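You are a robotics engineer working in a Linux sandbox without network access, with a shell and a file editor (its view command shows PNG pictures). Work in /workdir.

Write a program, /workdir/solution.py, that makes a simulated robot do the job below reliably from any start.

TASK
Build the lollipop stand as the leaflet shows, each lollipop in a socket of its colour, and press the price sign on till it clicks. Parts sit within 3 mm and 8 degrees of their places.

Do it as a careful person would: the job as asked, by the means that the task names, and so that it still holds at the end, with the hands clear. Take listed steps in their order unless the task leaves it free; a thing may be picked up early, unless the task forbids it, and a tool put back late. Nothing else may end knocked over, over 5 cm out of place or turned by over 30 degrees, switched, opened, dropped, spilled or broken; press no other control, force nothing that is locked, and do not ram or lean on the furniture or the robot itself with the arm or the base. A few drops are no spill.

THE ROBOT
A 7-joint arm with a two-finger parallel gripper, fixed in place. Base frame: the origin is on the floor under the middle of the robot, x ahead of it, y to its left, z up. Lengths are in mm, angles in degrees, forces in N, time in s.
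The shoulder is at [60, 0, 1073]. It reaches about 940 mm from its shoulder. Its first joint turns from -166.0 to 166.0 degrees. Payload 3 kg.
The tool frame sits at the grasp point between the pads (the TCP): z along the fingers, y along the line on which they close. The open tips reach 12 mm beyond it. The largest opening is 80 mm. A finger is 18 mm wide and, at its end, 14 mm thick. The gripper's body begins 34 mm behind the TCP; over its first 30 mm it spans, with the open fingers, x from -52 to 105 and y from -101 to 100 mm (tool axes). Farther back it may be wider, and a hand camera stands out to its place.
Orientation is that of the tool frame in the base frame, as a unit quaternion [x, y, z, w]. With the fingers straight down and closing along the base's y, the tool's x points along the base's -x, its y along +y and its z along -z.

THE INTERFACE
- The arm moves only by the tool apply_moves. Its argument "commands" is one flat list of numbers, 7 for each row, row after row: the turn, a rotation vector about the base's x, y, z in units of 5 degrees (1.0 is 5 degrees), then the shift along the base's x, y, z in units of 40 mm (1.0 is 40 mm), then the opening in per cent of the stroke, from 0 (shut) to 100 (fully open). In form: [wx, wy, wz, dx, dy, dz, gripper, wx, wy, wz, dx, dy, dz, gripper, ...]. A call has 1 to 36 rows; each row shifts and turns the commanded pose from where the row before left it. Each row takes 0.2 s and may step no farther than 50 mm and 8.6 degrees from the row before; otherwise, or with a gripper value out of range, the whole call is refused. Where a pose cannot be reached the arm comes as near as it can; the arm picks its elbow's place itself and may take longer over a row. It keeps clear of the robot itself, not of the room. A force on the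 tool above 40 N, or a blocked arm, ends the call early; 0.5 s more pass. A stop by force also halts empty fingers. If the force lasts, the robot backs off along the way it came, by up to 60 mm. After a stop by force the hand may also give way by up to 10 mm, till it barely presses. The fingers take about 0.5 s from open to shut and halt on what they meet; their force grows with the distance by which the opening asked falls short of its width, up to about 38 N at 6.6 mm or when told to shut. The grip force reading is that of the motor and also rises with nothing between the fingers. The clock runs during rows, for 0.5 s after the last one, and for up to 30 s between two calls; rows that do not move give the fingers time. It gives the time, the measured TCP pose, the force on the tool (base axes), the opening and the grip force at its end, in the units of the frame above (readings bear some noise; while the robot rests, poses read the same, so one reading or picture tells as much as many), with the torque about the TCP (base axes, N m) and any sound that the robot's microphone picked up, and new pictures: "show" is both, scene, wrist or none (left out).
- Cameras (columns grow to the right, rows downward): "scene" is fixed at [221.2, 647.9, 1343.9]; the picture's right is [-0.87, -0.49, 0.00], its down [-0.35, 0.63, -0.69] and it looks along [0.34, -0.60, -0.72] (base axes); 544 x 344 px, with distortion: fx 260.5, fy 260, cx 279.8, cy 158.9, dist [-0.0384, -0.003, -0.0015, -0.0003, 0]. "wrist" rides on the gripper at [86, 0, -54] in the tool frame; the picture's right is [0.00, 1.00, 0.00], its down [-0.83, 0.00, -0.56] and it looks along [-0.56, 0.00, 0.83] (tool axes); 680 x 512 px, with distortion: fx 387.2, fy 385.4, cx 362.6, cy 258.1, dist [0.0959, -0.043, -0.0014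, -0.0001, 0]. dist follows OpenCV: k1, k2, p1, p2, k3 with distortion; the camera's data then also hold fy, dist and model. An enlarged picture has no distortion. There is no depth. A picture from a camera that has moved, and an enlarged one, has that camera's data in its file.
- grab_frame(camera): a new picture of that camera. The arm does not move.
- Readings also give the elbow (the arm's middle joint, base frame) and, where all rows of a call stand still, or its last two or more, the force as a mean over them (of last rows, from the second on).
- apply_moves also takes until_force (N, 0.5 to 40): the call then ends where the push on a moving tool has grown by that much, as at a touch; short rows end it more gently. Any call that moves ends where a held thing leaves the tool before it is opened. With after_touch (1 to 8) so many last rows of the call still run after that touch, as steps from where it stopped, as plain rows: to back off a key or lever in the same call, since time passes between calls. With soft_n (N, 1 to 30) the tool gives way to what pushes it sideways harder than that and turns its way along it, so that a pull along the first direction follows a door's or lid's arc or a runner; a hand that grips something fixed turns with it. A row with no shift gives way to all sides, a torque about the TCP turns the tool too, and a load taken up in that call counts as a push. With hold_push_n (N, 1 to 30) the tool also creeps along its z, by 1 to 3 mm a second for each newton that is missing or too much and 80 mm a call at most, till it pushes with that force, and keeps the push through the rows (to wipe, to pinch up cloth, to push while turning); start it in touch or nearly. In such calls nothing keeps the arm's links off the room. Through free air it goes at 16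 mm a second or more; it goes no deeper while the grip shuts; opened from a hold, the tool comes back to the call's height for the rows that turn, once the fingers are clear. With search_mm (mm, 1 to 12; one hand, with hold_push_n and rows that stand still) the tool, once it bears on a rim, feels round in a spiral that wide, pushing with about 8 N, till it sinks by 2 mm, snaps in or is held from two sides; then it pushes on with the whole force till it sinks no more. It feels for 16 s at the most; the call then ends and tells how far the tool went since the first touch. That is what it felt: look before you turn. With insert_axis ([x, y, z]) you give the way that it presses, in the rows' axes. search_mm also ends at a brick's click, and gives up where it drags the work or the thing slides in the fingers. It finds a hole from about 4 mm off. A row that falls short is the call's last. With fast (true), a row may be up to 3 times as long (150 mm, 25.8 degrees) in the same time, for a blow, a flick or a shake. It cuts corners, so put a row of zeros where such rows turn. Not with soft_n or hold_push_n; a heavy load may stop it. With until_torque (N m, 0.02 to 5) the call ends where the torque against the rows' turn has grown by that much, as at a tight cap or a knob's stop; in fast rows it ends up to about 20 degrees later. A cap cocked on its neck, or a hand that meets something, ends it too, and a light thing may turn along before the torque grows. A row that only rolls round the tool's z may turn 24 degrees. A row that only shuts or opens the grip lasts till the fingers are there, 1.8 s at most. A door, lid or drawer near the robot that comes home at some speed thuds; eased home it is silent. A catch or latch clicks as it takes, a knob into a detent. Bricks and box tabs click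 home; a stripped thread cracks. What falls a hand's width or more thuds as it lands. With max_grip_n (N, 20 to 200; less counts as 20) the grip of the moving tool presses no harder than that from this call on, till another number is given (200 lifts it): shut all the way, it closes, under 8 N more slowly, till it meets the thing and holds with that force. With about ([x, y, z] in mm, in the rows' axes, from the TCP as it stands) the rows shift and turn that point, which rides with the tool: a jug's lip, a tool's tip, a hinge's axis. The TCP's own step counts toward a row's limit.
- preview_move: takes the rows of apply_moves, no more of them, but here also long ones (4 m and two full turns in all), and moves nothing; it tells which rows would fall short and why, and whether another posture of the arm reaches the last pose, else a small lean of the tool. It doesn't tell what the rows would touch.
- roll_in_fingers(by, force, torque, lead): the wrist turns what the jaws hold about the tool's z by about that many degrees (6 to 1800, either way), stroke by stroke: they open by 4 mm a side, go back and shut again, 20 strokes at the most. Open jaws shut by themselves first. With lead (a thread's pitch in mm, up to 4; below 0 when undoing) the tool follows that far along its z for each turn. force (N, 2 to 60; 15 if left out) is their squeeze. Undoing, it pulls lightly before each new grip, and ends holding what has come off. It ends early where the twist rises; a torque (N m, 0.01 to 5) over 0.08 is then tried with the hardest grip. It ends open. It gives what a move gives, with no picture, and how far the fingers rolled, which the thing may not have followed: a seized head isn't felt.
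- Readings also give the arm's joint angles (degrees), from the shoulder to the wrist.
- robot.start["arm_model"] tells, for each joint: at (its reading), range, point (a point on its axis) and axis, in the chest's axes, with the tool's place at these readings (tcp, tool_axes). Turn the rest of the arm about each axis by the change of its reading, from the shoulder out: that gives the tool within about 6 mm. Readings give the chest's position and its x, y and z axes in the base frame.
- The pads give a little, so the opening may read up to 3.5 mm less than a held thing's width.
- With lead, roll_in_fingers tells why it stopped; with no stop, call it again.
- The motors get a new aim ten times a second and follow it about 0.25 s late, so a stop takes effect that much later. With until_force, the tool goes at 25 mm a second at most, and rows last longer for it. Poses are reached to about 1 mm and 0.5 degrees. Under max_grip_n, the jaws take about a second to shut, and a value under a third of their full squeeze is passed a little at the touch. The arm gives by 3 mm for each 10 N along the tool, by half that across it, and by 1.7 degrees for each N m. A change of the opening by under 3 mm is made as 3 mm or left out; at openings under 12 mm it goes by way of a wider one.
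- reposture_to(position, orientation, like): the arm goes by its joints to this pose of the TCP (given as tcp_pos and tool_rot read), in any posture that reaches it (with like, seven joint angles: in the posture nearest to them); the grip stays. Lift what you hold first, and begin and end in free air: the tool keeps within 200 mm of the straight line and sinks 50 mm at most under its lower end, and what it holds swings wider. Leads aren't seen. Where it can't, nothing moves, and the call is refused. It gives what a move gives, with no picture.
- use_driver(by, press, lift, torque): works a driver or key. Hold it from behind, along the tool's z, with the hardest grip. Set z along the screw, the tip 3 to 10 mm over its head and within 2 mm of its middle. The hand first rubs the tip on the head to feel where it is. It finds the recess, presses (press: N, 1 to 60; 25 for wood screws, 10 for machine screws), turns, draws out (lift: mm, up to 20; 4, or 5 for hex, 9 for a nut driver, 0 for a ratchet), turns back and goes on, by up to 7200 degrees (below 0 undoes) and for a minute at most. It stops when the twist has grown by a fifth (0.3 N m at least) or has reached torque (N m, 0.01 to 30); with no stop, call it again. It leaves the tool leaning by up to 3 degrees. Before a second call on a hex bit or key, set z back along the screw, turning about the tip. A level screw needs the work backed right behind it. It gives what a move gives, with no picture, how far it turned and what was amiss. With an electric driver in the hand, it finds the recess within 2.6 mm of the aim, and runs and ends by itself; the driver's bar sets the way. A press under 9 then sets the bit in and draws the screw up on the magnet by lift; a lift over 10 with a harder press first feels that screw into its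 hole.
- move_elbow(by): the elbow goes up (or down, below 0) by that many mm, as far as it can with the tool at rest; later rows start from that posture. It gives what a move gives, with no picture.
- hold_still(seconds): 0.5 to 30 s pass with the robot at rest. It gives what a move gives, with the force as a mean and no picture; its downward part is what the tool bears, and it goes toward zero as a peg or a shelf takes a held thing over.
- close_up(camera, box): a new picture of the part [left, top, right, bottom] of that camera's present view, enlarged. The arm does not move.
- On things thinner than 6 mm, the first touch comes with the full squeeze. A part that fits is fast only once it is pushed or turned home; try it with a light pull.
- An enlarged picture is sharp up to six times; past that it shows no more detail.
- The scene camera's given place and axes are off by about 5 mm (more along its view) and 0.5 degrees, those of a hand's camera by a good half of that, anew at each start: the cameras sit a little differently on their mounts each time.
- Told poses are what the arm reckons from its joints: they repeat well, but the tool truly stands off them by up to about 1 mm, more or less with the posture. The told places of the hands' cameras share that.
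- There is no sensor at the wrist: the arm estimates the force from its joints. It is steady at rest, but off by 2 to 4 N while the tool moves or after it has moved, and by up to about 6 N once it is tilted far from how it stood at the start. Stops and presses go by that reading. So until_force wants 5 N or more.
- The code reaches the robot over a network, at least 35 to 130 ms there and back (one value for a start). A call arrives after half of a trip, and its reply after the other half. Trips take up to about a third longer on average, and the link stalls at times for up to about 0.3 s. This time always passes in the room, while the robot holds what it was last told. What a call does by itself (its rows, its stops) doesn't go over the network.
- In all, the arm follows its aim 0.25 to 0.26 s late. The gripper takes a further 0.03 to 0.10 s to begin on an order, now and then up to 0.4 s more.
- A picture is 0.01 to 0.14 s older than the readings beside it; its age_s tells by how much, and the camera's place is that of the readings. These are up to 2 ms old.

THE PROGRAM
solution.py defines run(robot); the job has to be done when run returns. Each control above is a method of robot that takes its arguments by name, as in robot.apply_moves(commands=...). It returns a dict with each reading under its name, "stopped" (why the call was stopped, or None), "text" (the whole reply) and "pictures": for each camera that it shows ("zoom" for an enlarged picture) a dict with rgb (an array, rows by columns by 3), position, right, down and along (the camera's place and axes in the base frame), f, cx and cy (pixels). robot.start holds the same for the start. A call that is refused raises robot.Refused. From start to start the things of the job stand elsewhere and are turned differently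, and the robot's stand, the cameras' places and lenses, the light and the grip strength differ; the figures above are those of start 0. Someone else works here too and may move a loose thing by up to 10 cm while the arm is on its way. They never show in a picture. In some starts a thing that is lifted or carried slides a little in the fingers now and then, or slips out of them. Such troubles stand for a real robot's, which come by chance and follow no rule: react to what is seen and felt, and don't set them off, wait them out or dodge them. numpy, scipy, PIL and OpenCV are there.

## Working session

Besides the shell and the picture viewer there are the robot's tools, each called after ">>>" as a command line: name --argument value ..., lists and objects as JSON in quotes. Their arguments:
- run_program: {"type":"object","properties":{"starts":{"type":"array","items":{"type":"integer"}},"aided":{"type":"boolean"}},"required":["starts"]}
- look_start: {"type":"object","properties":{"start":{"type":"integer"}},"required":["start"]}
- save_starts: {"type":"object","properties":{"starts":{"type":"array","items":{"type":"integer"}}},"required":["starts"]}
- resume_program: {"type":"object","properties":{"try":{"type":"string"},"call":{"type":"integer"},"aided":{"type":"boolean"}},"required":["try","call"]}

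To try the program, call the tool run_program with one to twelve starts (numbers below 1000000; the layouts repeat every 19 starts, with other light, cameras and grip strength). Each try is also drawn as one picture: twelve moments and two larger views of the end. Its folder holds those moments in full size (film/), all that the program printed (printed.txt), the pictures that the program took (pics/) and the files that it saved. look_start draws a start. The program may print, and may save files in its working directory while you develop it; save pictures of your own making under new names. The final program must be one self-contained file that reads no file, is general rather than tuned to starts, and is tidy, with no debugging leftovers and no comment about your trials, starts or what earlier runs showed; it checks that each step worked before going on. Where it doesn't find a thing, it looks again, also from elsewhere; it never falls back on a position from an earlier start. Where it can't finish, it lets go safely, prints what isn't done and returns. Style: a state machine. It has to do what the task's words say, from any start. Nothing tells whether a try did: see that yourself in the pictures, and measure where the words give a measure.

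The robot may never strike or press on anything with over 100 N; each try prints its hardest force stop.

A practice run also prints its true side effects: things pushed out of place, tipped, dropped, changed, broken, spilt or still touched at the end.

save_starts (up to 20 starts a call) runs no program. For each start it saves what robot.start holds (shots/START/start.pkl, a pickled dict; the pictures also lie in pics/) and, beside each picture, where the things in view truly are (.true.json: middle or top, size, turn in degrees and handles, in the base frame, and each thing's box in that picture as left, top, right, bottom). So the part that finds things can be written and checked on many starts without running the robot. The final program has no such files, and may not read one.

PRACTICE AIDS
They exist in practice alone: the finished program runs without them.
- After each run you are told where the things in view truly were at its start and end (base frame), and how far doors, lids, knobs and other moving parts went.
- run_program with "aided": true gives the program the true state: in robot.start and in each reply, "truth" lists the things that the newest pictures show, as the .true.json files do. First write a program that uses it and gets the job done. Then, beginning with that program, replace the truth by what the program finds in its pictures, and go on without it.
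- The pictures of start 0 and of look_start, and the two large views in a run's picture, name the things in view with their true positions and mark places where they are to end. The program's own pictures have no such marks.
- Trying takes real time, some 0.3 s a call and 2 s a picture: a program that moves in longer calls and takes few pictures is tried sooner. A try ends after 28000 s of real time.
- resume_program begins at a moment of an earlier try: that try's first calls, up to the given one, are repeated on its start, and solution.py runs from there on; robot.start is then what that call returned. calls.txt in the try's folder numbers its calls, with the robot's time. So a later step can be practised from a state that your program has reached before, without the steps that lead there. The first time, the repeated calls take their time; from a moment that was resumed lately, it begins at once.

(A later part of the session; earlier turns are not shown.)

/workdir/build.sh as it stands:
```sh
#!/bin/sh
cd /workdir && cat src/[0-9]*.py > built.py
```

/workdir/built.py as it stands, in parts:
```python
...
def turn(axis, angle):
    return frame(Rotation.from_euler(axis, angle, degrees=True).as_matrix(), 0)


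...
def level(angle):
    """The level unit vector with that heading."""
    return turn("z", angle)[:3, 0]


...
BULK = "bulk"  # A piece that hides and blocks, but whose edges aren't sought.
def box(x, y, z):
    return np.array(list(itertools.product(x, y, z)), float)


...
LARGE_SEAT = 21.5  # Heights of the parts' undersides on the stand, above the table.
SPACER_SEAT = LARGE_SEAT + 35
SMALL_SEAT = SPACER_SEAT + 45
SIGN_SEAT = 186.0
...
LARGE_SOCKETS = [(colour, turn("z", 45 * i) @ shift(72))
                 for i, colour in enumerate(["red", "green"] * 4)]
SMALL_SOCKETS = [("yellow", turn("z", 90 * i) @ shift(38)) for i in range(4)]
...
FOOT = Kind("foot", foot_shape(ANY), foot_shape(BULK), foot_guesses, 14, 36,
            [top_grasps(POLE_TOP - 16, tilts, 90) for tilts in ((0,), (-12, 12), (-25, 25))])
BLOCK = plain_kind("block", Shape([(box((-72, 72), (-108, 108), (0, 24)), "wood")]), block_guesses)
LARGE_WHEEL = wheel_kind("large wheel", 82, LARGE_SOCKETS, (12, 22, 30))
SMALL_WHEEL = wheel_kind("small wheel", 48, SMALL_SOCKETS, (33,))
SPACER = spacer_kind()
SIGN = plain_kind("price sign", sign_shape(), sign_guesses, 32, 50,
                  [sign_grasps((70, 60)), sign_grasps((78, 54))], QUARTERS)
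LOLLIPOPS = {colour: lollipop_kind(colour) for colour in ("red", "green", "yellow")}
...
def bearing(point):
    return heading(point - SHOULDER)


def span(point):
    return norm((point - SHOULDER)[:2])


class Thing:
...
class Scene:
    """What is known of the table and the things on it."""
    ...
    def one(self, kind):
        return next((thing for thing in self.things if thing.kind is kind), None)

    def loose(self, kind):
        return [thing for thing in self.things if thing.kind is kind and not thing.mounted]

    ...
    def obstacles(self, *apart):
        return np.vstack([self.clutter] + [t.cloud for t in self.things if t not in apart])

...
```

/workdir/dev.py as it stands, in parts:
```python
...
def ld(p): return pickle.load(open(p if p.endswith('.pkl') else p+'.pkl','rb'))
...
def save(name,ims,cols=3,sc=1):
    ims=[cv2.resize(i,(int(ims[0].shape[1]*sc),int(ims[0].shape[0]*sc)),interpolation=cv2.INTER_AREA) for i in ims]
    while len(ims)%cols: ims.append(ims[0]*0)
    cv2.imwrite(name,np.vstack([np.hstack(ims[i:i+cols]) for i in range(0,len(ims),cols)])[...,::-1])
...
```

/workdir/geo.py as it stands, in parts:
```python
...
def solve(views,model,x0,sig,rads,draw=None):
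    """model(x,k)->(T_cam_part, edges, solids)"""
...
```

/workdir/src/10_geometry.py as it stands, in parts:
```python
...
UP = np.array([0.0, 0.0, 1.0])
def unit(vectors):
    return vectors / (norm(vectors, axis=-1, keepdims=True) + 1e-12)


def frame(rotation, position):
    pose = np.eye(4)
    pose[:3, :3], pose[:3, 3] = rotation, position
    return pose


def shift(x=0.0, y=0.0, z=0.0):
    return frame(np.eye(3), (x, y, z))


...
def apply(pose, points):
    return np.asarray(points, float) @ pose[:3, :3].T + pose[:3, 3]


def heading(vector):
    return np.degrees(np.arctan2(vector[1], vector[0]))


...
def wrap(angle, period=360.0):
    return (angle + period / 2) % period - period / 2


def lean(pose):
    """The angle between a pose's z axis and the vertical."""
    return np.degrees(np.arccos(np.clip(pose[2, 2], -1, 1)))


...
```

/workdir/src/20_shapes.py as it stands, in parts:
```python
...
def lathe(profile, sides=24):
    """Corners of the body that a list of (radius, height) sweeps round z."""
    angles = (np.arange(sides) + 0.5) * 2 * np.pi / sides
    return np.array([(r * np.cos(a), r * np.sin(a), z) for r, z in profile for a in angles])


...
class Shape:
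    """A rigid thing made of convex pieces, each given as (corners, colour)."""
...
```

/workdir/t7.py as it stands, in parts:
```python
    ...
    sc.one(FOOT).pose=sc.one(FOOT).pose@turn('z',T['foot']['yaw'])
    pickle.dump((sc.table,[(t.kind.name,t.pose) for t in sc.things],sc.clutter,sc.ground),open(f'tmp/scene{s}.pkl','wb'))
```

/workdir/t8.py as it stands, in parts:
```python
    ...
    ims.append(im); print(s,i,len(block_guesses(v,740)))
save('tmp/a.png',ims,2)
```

```bash
cd /workdir && cat > src/50_plan.py <<'E'


# ---------------------------------------------------------------------------- planning

TRAVEL = 330.0  # Height of the TCP above the table on its way from place to place.
SIGHT = 25.0  # Gaps wider than this all count alike.


@lru_cache(maxsize=64)
def gripper(opening):
    """The whole hand with its camera and the arm's last link, in the tool frame."""
    finger = [box((-9, 9), (0, 14.3), (-7, 12)),
              np.vstack([box((-9, 9), (7, 14.3), (-7,)), box((-10.5, 10.5), (18, 34), (-36,))])]
    profiles = [((97, -50), (109, -69), (88, -84), (75, -63)),  # The camera and its bracket.
                ((29, -88), (29, -102), (78, -68), (86, -82))]
    pieces = [(corners + [0, opening / 2, 0]) * [1, side, 1] for corners in finger for side in (1, -1)]
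    pieces += [np.array([(x, y, z) for x, z in profile for y in (-17, 17)]) for profile in profiles]
    pieces += [box((-21, 21), (-103, 103), (-60, -33.6)), box((-29, 29), (-103, 103), (-110, -60)),
               box((-52, -21), (-17, 17), (-83, -47)), box((-42, 42), (-90, 0), (-150, -113)),
               lathe([(46, -110), (46, -260)], 12)]
    return Shape([(corners, BULK) for corners in pieces])


class Kinematics:
    """The arm's model. All methods take and give batches."""

    def __init__(self, start):
        model, chest = start["arm_model"], np.array(start["chest position"])
        self.rest = np.array(model["at"])
        self.limits = np.array(model["range"]).T
        self.points = np.array(model["point"]) + chest
        self.axes = unit(np.array(model["axis"]))
        self.tool = frame(np.array(model["tool_axes"]).T, model["tcp"] + chest)

    def forward(self, joints):
        """The tool's poses, and the points and axes of the joints."""
        links = np.tile(np.eye(4), (len(joints), 1, 1))
        points, axes = [], []
        for point, axis, angles in zip(self.points, self.axes, (joints - self.rest).T):
            points.append(links[:, :3] @ np.append(point, 1))
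            axes.append(links[:, :3, :3] @ axis)
            turns = Rotation.from_rotvec(np.outer(angles, axis), degrees=True).as_matrix()
            links[:, :3, :3] = links[:, :3, :3] @ turns
            links[:, :3, 3] = points[-1] - links[:, :3, :3] @ point
        return links @ self.tool, np.stack(points, 1), np.stack(axes, 1)

    def inverse(self, poses):
        """Joint angles with the elbow up, and the strain of each posture: infinite if the
        pose is out of reach."""
        joints = np.tile([0.0, 20, 0, 110, 0, 55, 0], (len(poses), 1))
        joints[:, 0] = bearing(poses[:, :3, 3])
        joints[:, 6] = wrap(joints[:, 0] - heading(poses[:, :3, 1]) + 135) - 45
        for _ in range(40):
            tools, points, axes = self.forward(joints)
            turns = Rotation.from_matrix(poses[:, :3, :3] @ tools[:, :3, :3].transpose(0, 2, 1))
            errors = np.hstack([(poses - tools)[:, :3, 3] / 200, turns.as_rotvec()])
            slopes = np.concatenate([np.cross(axes, tools[:, None, :3, 3] - points) / 200, axes], 2)
            slopes[:, 2] = 0
            damped = slopes.transpose(0, 2, 1) @ slopes + 0.003 * np.eye(6)
            steps = (slopes @ np.linalg.solve(damped, errors[..., None]))[..., 0]
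            joints += np.degrees(steps) / np.maximum(1, np.abs(steps).max(1, keepdims=True) / 0.3)
            joints = np.clip(joints, self.limits[0] + 8, self.limits[1] - 8)
        elbow, twist_of_forearm, wrist, roll = joints.T[3:]
        strain = (np.maximum(70 - elbow, 0) / 10 + np.maximum(20 - wrist, 0) / 15
                  + np.abs(twist_of_forearm) / 100 + np.abs(roll + 30) / 200)
        return joints, np.where((norm(errors, axis=1) < 0.004) & (elbow > 38), strain, np.inf)


class Room:
    """What the arm keeps clear of: the table, the obstacles, and the space under them, so
    that the hand can rise straight up from any pose that is clear."""

    def __init__(self, scene, *apart):
        self.table = scene.table
        points = scene.obstacles(*apart)
        points = points[np.argsort(-points[:, 2])]
        tops = points[np.unique(points[:, :2] // 4, axis=0, return_index=True)[1]]
        columns = tops[:, None] - np.arange(0, 450, 8)[:, None] * UP
        self.points = columns[columns[..., 2] > self.table]
        self.tree = cKDTree(self.points)

    def gap(self, shape, pose):
        """A shape's distance from the obstacles."""
        gaps = [SIGHT]
        for planes, middle, radius in shape.hulls:
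            near = self.tree.query_ball_point(apply(pose, middle), radius + SIGHT)
            if near:
                local = apply(inv(pose), self.points[near])
                gaps.append((local @ planes[:, :3].T + planes[:, 3]).max(1).min())
        return min(gaps)

    def arm_gap(self, tool, joint_points, opening):
        """The distance of the hand, the wrist and the forearm from obstacles and table."""
        shape = gripper(round(opening))
        balls = np.linspace(joint_points[3], joint_points[4], 8)
        return min(self.gap(shape, tool), self.tree.query(balls)[0].min() - 68,
                   2 * (apply(tool, shape.cloud)[:, 2].min() - self.table),
                   balls[:, 2].min() - 68 - self.table)


def perch(pose, table):
    """The pose straight above another from which the arm travels."""
    return shift(z=max(table + TRAVEL - pose[2, 3], 0)) @ pose


class Planner:
    """Chooses grasps, viewpoints and routes that the arm reaches with room to spare."""

    def __init__(self, kinematics, scene):
        self.kinematics, self.scene = kinematics, scene

    def costs(self, poses, room, opening):
        """What it costs to come straight down to each pose; infinite if it can't be done."""
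        poses = np.array(poses)
        _, firsts, copies = np.unique(poses.round(1) + 0.0, return_index=True, return_inverse=True, axis=0)
        poses = poses[firsts]
        joints, strain = self.kinematics.inverse(poses)
        above, strain_above = self.kinematics.inverse(np.array([perch(p, room.table) for p in poses]))
        costs = np.where(np.abs(joints - above).max(1) < 75, strain + strain_above / 2, np.inf)
        joint_points = self.kinematics.forward(joints)[1]
        for i in np.flatnonzero(np.isfinite(costs)):
            gap = room.arm_gap(poses[i], joint_points[i], opening)
            costs[i] += 40 / gap - 40 / SIGHT if gap > 3 else np.inf
        return costs[copies.ravel()]

    def transfer(self, thing, places):
        """The cheapest (cost, grasp, place) that takes a thing to one of the places."""
        kind, room = thing.kind, Room(self.scene, thing)
        best = (np.inf, None, None)
        for tier, grasps in enumerate(kind.grasps):
            if best[0] < TIER_COST * tier + 3:
                break
            grasps = [g for g in grasps if suits(thing.pose @ g) and suits(places[0] @ g)]
            if not grasps:
                continue
            picks = self.costs([thing.pose @ g for g in grasps], room, kind.opening)
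            ways = [(pick, g, place) for pick, g in zip(picks, grasps) if pick < np.inf for place in places]
            if ways:
                puts = self.costs([place @ g for _, g, place in ways], room, kind.opening)
                totals = puts + [pick for pick, _, _ in ways] + TIER_COST * tier
                if totals.min() < best[0]:
                    best = (totals.min(), *ways[totals.argmin()][1:])
        return best


TIER_COST = 2


def suits(tool):
    """Whether the fingers close on a level line and don't point upwards."""
    return abs(tool[2, 1]) < 0.2 and tool[2, 2] < -0.15
E
python - <<'E'
p='/workdir/src/10_geometry.py'; s=open(p).read()
s=s.replace('''def heading(vector):
    return np.degrees(np.arctan2(vector[1], vector[0]))''','''def heading(vectors):
    return np.degrees(np.arctan2(vectors[..., 1], vectors[..., 0]))''')
open(p,'w').write(s)
E
./build.sh; cat > t10.py <<'E'
from dev import *
import sys
KINDS={k.name:k for k in [FOOT,BLOCK,LARGE_WHEEL,SMALL_WHEEL,SPACER,SIGN,*LOLLIPOPS.values()]}
kin=Kinematics(ld('shots/0/start'))
def scene(s):
    sc=Scene(); sc.table,th,sc.clutter,sc.ground=ld(f'tmp/scene{s}'); sc.things=[Thing(KINDS[n],p) for n,p in th]; return sc
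def desc(T): return 'tilt%.0f/dir%.0f'%(180-lean(T),wrap(heading(T[:3,1])-90-bearing(T[:3,3])))
if __name__=='__main__':
  for s in map(int,sys.argv[1:]):
    sc=scene(s); pl=Planner(kin,sc); F=sc.one(FOOT).pose; t0=time.time(); line=f'{s} span {span(F[:3,3]):.0f}:'
    def do(things,place,rel=0,turns=None):
        global line
        for t in things:
            c,g,p=pl.transfer(t,[shift(z=rel)@place@q for q in t.kind.turns])
            if c<np.inf: break
        line+=f' {t.kind.name[:2]}'+('=X' if g is None else f'{c:.0f}({180-lean(p@g):.0f})')
        t.pose=place; t.mounted=True
    do([sc.one(LARGE_WHEEL)],F@shift(z=LARGE_SEAT))
    for c,p in sorted(LARGE_SOCKETS,key=lambda x:-span((F@x[1])[:3,3])):
        do(sorted(sc.loose(LOLLIPOPS[c]),key=lambda t:span(t.middle)),F@shift(z=LARGE_SEAT+80.5)@p)
    do([sc.one(SPACER)],F@shift(z=SPACER_SEAT),80)
    do([sc.one(SMALL_WHEEL)],F@shift(z=SMALL_SEAT))
    for c,p in sorted(SMALL_SOCKETS,key=lambda x:-span((F@x[1])[:3,3])):
        do(sorted(sc.loose(LOLLIPOPS[c]),key=lambda t:span(t.middle)),F@shift(z=SMALL_SEAT+80.5)@p)
    do([sc.one(SIGN)],F@shift(z=SIGN_SEAT),8)
    print(line,'%.0fs'%(time.time()-t0),flush=True)
E
(python t10.py 0 1 2 3 4 5 6 7 8 9 > tmp/o1 & python t10.py 10 11 12 13 14 15 16 17 18 > tmp/o2; wait); cat tmp/o1 tmp/o2
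```

```text
0 span 723: la2(12) re=X gr14(40) gr4(0) re3(0) re3(0) gr2(0) gr4(0) re4(0) sp2(0) sm6(33) ye3(0) ye3(0) ye2(0) ye2(0) pr=X 5s
1 span 721: la2(12) re=X gr11(40) gr5(0) re4(0) re2(0) gr2(0) gr3(0) re4(0) sp4(0) sm6(33) ye3(0) ye2(0) ye3(0) ye2(0) pr9(70) 5s
2 span 661: la2(12) gr2(0) re3(0) re3(0) gr2(0) gr2(0) re3(0) re4(0) gr4(0) sp15(42) sm6(33) ye2(0) ye2(0) ye2(0) ye3(0) pr10(70) 2s
3 span 648: la3(12) gr2(0) re3(0) re3(0) gr3(0) gr2(0) re4(0) re2(0) gr4(0) sp=X sm7(33) ye2(0) ye3(0) ye4(0) ye2(0) pr=X 2s
4 span 513: la3(12) re2(0) gr2(0) gr2(0) re2(0) re4(0) gr1(0) gr3(0) re7(12) sp7(15) sm6(33) ye2(0) ye2(0) ye2(0) ye3(0) pr10(70) 2s
5 span 736: la3(12) re=X gr12(40) gr9(12) re3(0) re3(0) gr2(0) gr3(0) re4(0) sp2(0) sm8(33) ye7(12) ye3(0) ye4(0) ye2(0) pr12(78) 5s
6 span 706: la5(12) re14(40) gr14(40) gr4(1) re3(1) re4(1) gr1(1) gr4(1) re3(1) sp=X sm9(33) ye3(1) ye3(1) ye6(1) ye2(1) pr=X 3s
7 span 777: la2(22) gr=X re16(50) re14(40) gr5(12) gr5(12) re4(0) re3(0) gr2(0) sp6(15) sm6(33) ye9(12) ye9(12) ye3(0) ye3(0) pr9(70) 6s
8 span 684: la3(22) gr3(0) re3(0) re4(0) gr2(0) gr3(0) re3(0) re3(0) gr3(0) sp2(0) sm6(33) ye2(0) ye2(0) ye3(0) ye2(0) pr=X 1s
9 span 570: la3(12) gr2(1) re3(1) re4(1) gr3(1) gr3(1) re4(1) re2(1) gr3(1) sp3(1) sm9(33) ye2(1) ye2(1) ye3(1) ye2(1) pr=X 1s
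10 span 690: la4(12) re5(1) gr3(1) gr4(1) re2(1) re3(1) gr1(1) gr3(1) re3(1) sp6(14) sm6(33) ye2(1) ye2(1) ye3(1) ye2(1) pr=X 2s
11 span 608: la2(12) re2(0) gr2(0) gr3(0) re2(0) re3(0) gr2(0) gr3(0) re3(0) sp2(0) sm6(33) ye2(0) ye2(0) ye2(0) ye2(0) pr8(70) 2s
12 span 686: la2(12) gr4(0) re4(0) re3(0) gr3(0) gr2(0) re4(0) re2(0) gr5(0) sp4(0) sm6(33) ye2(0) ye3(0) ye2(0) ye2(0) pr10(70) 2s
13 span 781: la9(22) re=X gr=X gr10(25) re10(25) re5(12) gr3(0) gr2(0) re4(0) sp4(15) sm7(33) ye12(12) ye10(12) ye5(12) ye3(0) pr=X 8s
14 span 521: la3(12) re3(0) gr2(0) gr3(0) re3(0) re3(0) gr2(0) gr3(0) re3(0) sp4(0) sm6(33) ye2(0) ye2(0) ye2(0) ye2(0) pr9(70) 2s
15 span 737: la2(12) re20(62) gr14(40) gr6(12) re3(0) re3(0) gr2(0) gr4(0) re6(12) sp2(0) sm7(33) ye7(12) ye3(0) ye3(0) ye3(0) pr=X 3s
16 span 636: la3(22) gr2(1) re4(1) re4(1) gr3(1) gr3(1) re3(1) re3(1) gr5(1) sp=X sm6(33) ye2(1) ye2(1) ye3(1) ye3(1) pr=X 2s
17 span 610: la4(12) gr2(0) re3(0) re3(0) gr3(0) gr3(0) re3(0) re3(0) gr4(0) sp9(15) sm7(33) ye3(0) ye2(0) ye3(0) ye2(0) pr14(78) 2s
18 span 711: la2(22) gr22(62) re13(40) re4(1) gr3(1) gr2(1) re3(1) re3(1) gr7(12) sp=X sm7(32) ye3(1) ye3(1) ye3(1) ye3(1) pr14(77) 3s
```

```bash
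cd /workdir && cat > t11.py <<'E'
from t10 import *
import matplotlib; matplotlib.use('Agg'); import matplotlib.pyplot as plt
fig,ax=plt.subplots(4,5,figsize=(20,15)); ax=ax.ravel()
for s in range(19):
    sc=scene(s); a=ax[s]; F=sc.one(FOOT).pose[:3,3]; R=turn('z',90-bearing(F))@shift(-60)
    c=apply(R,sc.clutter); a.scatter(c[:,0],c[:,1],c='gray',s=1)
    for t in sc.things:
        c=apply(R,t.cloud); a.scatter(c[:,0],c[:,1],s=1,c={'f':'b','b':'tan','l':'k','s':'c','p':'orangered','r':'r','g':'g','y':'y'}[t.kind.name[0]])
    g=apply(R,np.c_[sc.ground[:,0],np.zeros(len(sc.ground))]); a.fill(g[:,0],g[:,1],fill=False,lw=.5)
    th=np.radians(np.arange(40,140)); a.plot(685*np.cos(th),685*np.sin(th),'m',lw=.5)
    a.set_aspect(1); a.set_xlim(-400,560); a.set_ylim(250,1100); a.set_title(str(s))
plt.tight_layout(); plt.savefig('tmp/a.png',dpi=85)
E
python t11.py
```

```text
Traceback (most recent call last):
  File "/workdir/t11.py", line 2, in <module>
    import matplotlib; matplotlib.use('Agg'); import matplotlib.pyplot as plt
    ^^^^^^^^^^^^^^^^^
ModuleNotFoundError: No module named 'matplotlib'
```

View /workdir/tmp/a.png

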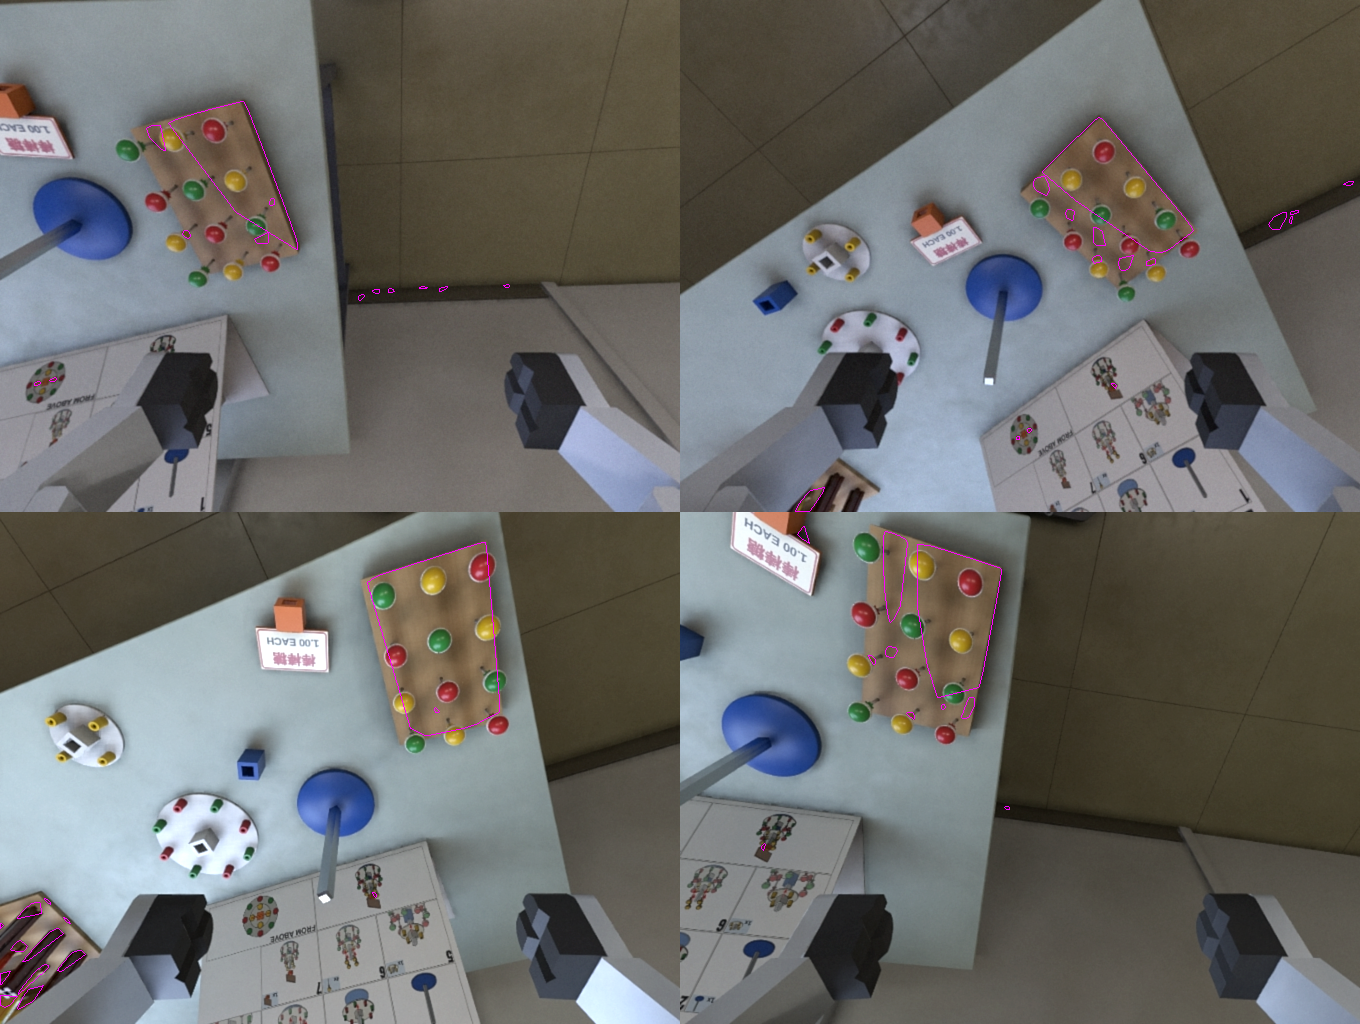

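```bash
cd /workdir && cat > t11.py <<'E'
from t10 import *
def draw(sc,title,extra=()):
    F=sc.one(FOOT).pose[:3,3]; R=turn('z',90-bearing(F))@shift(-60); im=np.full((340,380,3),255,np.uint8)
    def px(P): c=apply(R,P); return np.int32(np.c_[(c[:,0]+390)*.4,(1100-c[:,1])*.4])
    def dots(P,col):
        p=px(P); p=p[(p>=0).all(1)&(p[:,0]<380)&(p[:,1]<340)]; im[p[:,1],p[:,0]]=col
    dots(sc.clutter,(90,90,90))
    for t in sc.things: dots(t.cloud,{'f':(0,0,255),'b':(160,110,50),'l':(0,0,0),'s':(0,150,200),'p':(255,90,0),'r':(255,0,0),'g':(0,160,0),'y':(200,170,0)}[t.kind.name[0]])
    cv2.polylines(im,[px(np.c_[sc.ground[:,0],np.zeros(len(sc.ground))])],True,(200,200,200))
    dots(np.array([SHOULDER+685*level(a) for a in np.arange(-60,140,.4)]),(255,0,255))
    for P,c in extra: dots(P,c)
    cv2.putText(im,title,(5,20),0,.6,(0,0,0),2); im[-1]=im[:,-1]=0; return im
if __name__=='__main__': save('tmp/a.png',[draw(scene(s),str(s)) for s in range(19)],5)
E
python t11.py
```

```text
(no output)
```

View /workdir/tmp/a.png

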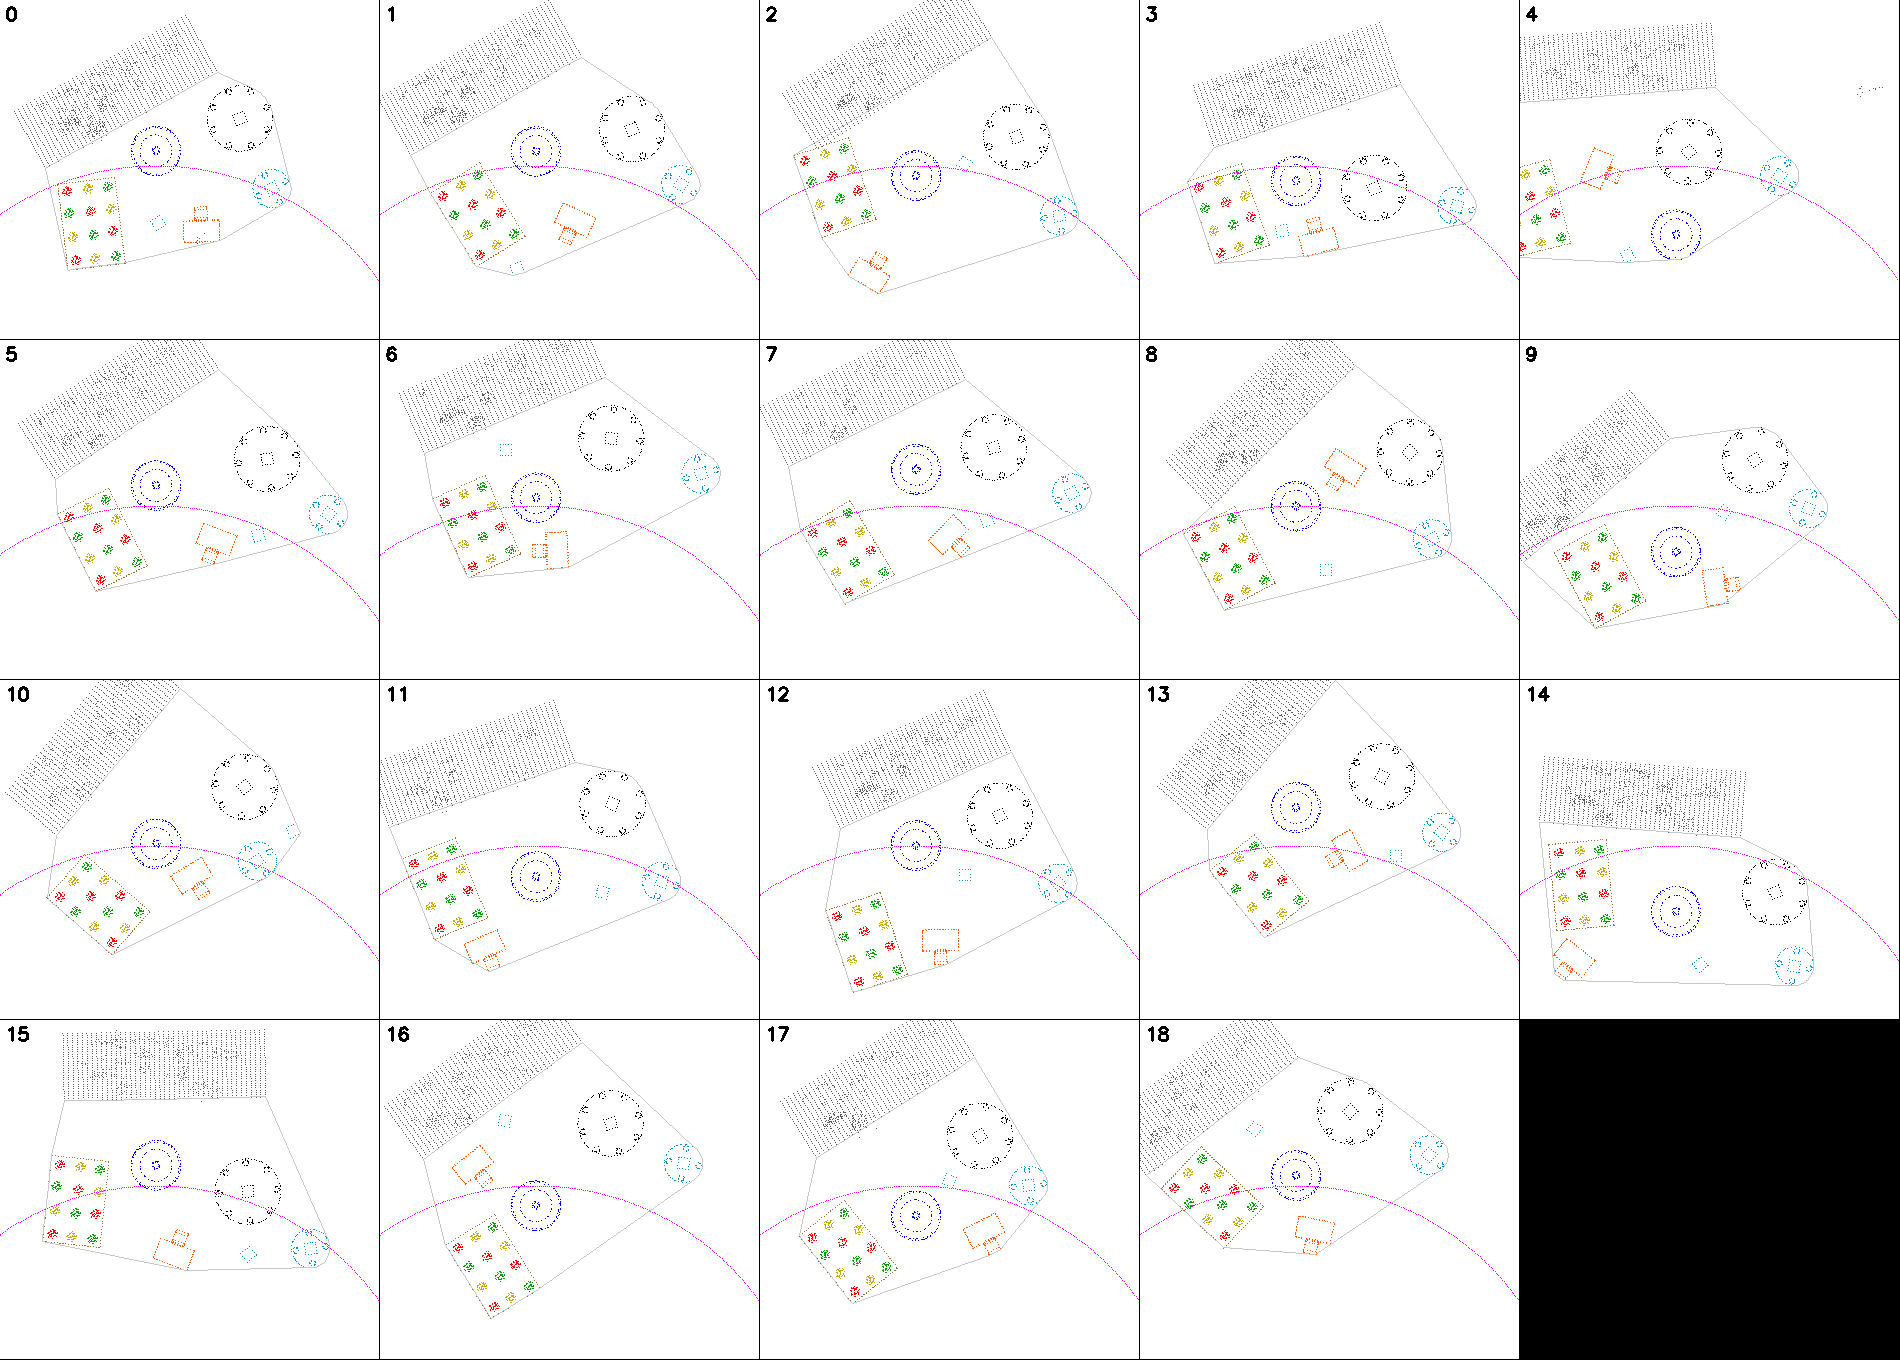

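```bash
cd /workdir && cat > t12.py <<'E'
from t10 import *
def why(sc,t,T):
    room=Room(sc,t); q,st=kin.inverse(np.array([T,perch(T,sc.table)])); P=kin.forward(q)[1]
    return '%s st %.1f/%.1f gap %.1f tab %.1f q %s'%(desc(T),*st,room.arm_gap(T,P[0],t.kind.opening),apply(T,gripper(t.kind.opening).cloud)[:,2].min()-sc.table,q[0,3:].round())
for s in (0,15,8,9,10,13,16):
    sc=scene(s); t=sc.one(SIGN); sc.things=[x for x in sc.things if x.kind in(FOOT,BLOCK,SIGN)]
    print(s)
    for g in sum(SIGN.grasps,[]):
        if suits(t.pose@g): print('  ',why(sc,t,t.pose@g))
E
python t12.py
```

```text
0
   tilt33/dir-166 st inf/inf gap -9.6 tab 8.1 q [ 115.  129.    7. -201.]
   tilt33/dir14 st 2.7/0.4 gap -2.0 tab 8.1 q [ 115.  134.    7. -143.]
   tilt43/dir-166 st inf/inf gap -6.5 tab 8.1 q [ 119.  155.   20. -201.]
   tilt43/dir14 st 2.2/1.6 gap -13.5 tab -6.7 q [ 120.  152.   19. -163.]
   tilt25/dir-166 st inf/inf gap -6.2 tab 8.4 q [ 119.   94.    2. -201.]
   tilt25/dir14 st 2.5/0.2 gap 3.7 tab 8.4 q [ 118.  100.    3. -106.]
   tilt49/dir-166 st inf/inf gap -13.5 tab 8.4 q [ 118.  156.   20. -201.]
   tilt49/dir14 st 2.2/2.1 gap -35.1 tab -17.6 q [ 123.  156.   28. -168.]
15
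   tilt33/dir165 st 2.1/1.0 gap 13.8 tab 6.9 q [ 119. -138.    9.  -33.]
   tilt33/dir-15 st inf/0.8 gap 13.8 tab 6.9 q [ 119. -136.    9.  111.]
   tilt43/dir165 st 1.6/1.8 gap 13.9 tab 6.9 q [ 123. -152.   21.  -16.]
   tilt43/dir-15 st inf/1.9 gap -16.2 tab -8.1 q [ 123. -151.   21.  111.]
   tilt25/dir165 st 2.4/0.8 gap 14.3 tab 7.2 q [ 120. -108.    3.  -66.]
   tilt25/dir-15 st inf/0.4 gap 14.3 tab 7.2 q [ 120. -107.    3.  111.]
   tilt49/dir165 st 1.6/2.1 gap 14.4 tab 7.2 q [ 127. -155.   30.  -11.]
   tilt49/dir-15 st inf/2.4 gap -37.8 tab -18.9 q [ 127. -155.   30.  111.]
8
   tilt33/dir-26 st inf/inf gap 13.1 tab 6.5 q [41. 12. 90. 20.]
   tilt33/dir154 st inf/inf gap 13.1 tab 6.5 q [  41.   12.   90. -160.]
   tilt43/dir-26 st inf/inf gap 13.2 tab 6.6 q [41. 15. 96. 20.]
   tilt43/dir154 st inf/inf gap -17.8 tab -8.9 q [  41.   15.   96. -160.]
   tilt25/dir-26 st inf/inf gap 13.6 tab 6.8 q [42. 10. 84. 21.]
   tilt25/dir154 st inf/inf gap 13.6 tab 6.8 q [  42.   10.   84. -159.]
   tilt49/dir-26 st inf/inf gap 13.7 tab 6.9 q [ 41.  16. 100.  20.]
   tilt49/dir154 st inf/inf gap -39.4 tab -19.7 q [  41.   16.  100. -160.]
9
   tilt33/dir114 st 0.8/0.7 gap 4.4 tab 4.6 q [130. -78.  32. -37.]
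   tilt33/dir-66 st inf/1.1 gap 9.3 tab 4.6 q [130. -78.  32. 111.]
   tilt43/dir114 st 0.9/0.7 gap 2.2 tab 4.7 q [130. -85.  42. -28.]
   tilt43/dir-66 st inf/1.2 gap -21.3 tab -10.6 q [130. -84.  41. 111.]
   tilt25/dir114 st 0.8/0.6 gap 9.8 tab 4.9 q [131. -70.  25. -48.]
   tilt25/dir-66 st inf/0.9 gap 9.8 tab 4.9 q [131. -69.  25. 111.]
   tilt49/dir114 st 0.9/0.8 gap 2.2 tab 5.0 q [129. -87.  48. -25.]
   tilt49/dir-66 st inf/inf gap -42.8 tab -21.4 q [129. -87.  48. 111.]
10
   tilt33/dir42 st 0.2/0.2 gap -6.5 tab 7.2 q [ 92. -21.  69. -24.]
   tilt33/dir-138 st inf/inf gap -6.5 tab 7.2 q [  92.  -21.   69. -201.]
   tilt43/dir42 st 0.3/0.3 gap -20.3 tab 7.3 q [ 81. -23.  82. -24.]
   tilt43/dir-138 st inf/inf gap -20.3 tab -7.9 q [  81.  -23.   82. -201.]
   tilt25/dir42 st 0.2/0.2 gap 15.0 tab 7.5 q [ 99. -18.  59. -26.]
   tilt25/dir-138 st inf/inf gap 11.7 tab 7.5 q [  99.  -18.   59. -201.]
   tilt49/dir42 st 0.3/0.4 gap -23.0 tab 7.6 q [ 74. -25.  90. -24.]
   tilt49/dir-138 st inf/inf gap -37.4 tab -18.7 q [  74.  -25.   90. -201.]
13
   tilt33/dir-52 st 0.6/1.5 gap 13.9 tab 7.0 q [71. 24. 75. 34.]
   tilt33/dir128 st 0.8/1.7 gap 13.9 tab 7.0 q [  71.   24.   76. -146.]
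   tilt43/dir-52 st 1.9/3.0 gap 14.0 tab 7.0 q [57. 28. 89. 34.]
   tilt43/dir128 st 2.2/3.1 gap -16.5 tab -8.2 q [  57.   28.   89. -146.]
   tilt25/dir-52 st 0.5/0.6 gap 14.5 tab 7.2 q [79. 20. 65. 36.]
   tilt25/dir128 st 0.8/0.8 gap 14.5 tab 7.2 q [  79.   20.   65. -144.]
   tilt49/dir-52 st 3.2/inf gap 14.6 tab 7.3 q [45. 31. 99. 36.]
   tilt49/dir128 st 3.4/inf gap -38.1 tab -19.0 q [  44.   31.   99. -144.]
16
   tilt33/dir27 st inf/inf gap 13.9 tab 6.9 q [ 42. -13.  91. -21.]
   tilt33/dir-153 st inf/inf gap 5.2 tab 6.9 q [  42.  -13.   91. -201.]
   tilt43/dir27 st inf/inf gap 12.8 tab 7.0 q [ 41. -16.  99. -21.]
   tilt43/dir-153 st inf/inf gap -17.0 tab -8.5 q [  41.  -16.   99. -200.]
   tilt25/dir27 st inf/inf gap 14.4 tab 7.2 q [ 23. -10.  95. -23.]
   tilt25/dir-153 st inf/inf gap 12.7 tab 7.2 q [  23.  -10.   95. -201.]
   tilt49/dir27 st inf/inf gap -5.5 tab 7.3 q [ 41. -17. 102. -21.]
   tilt49/dir-153 st inf/inf gap -38.6 tab -19.3 q [  41.  -17.  102. -199.]
```

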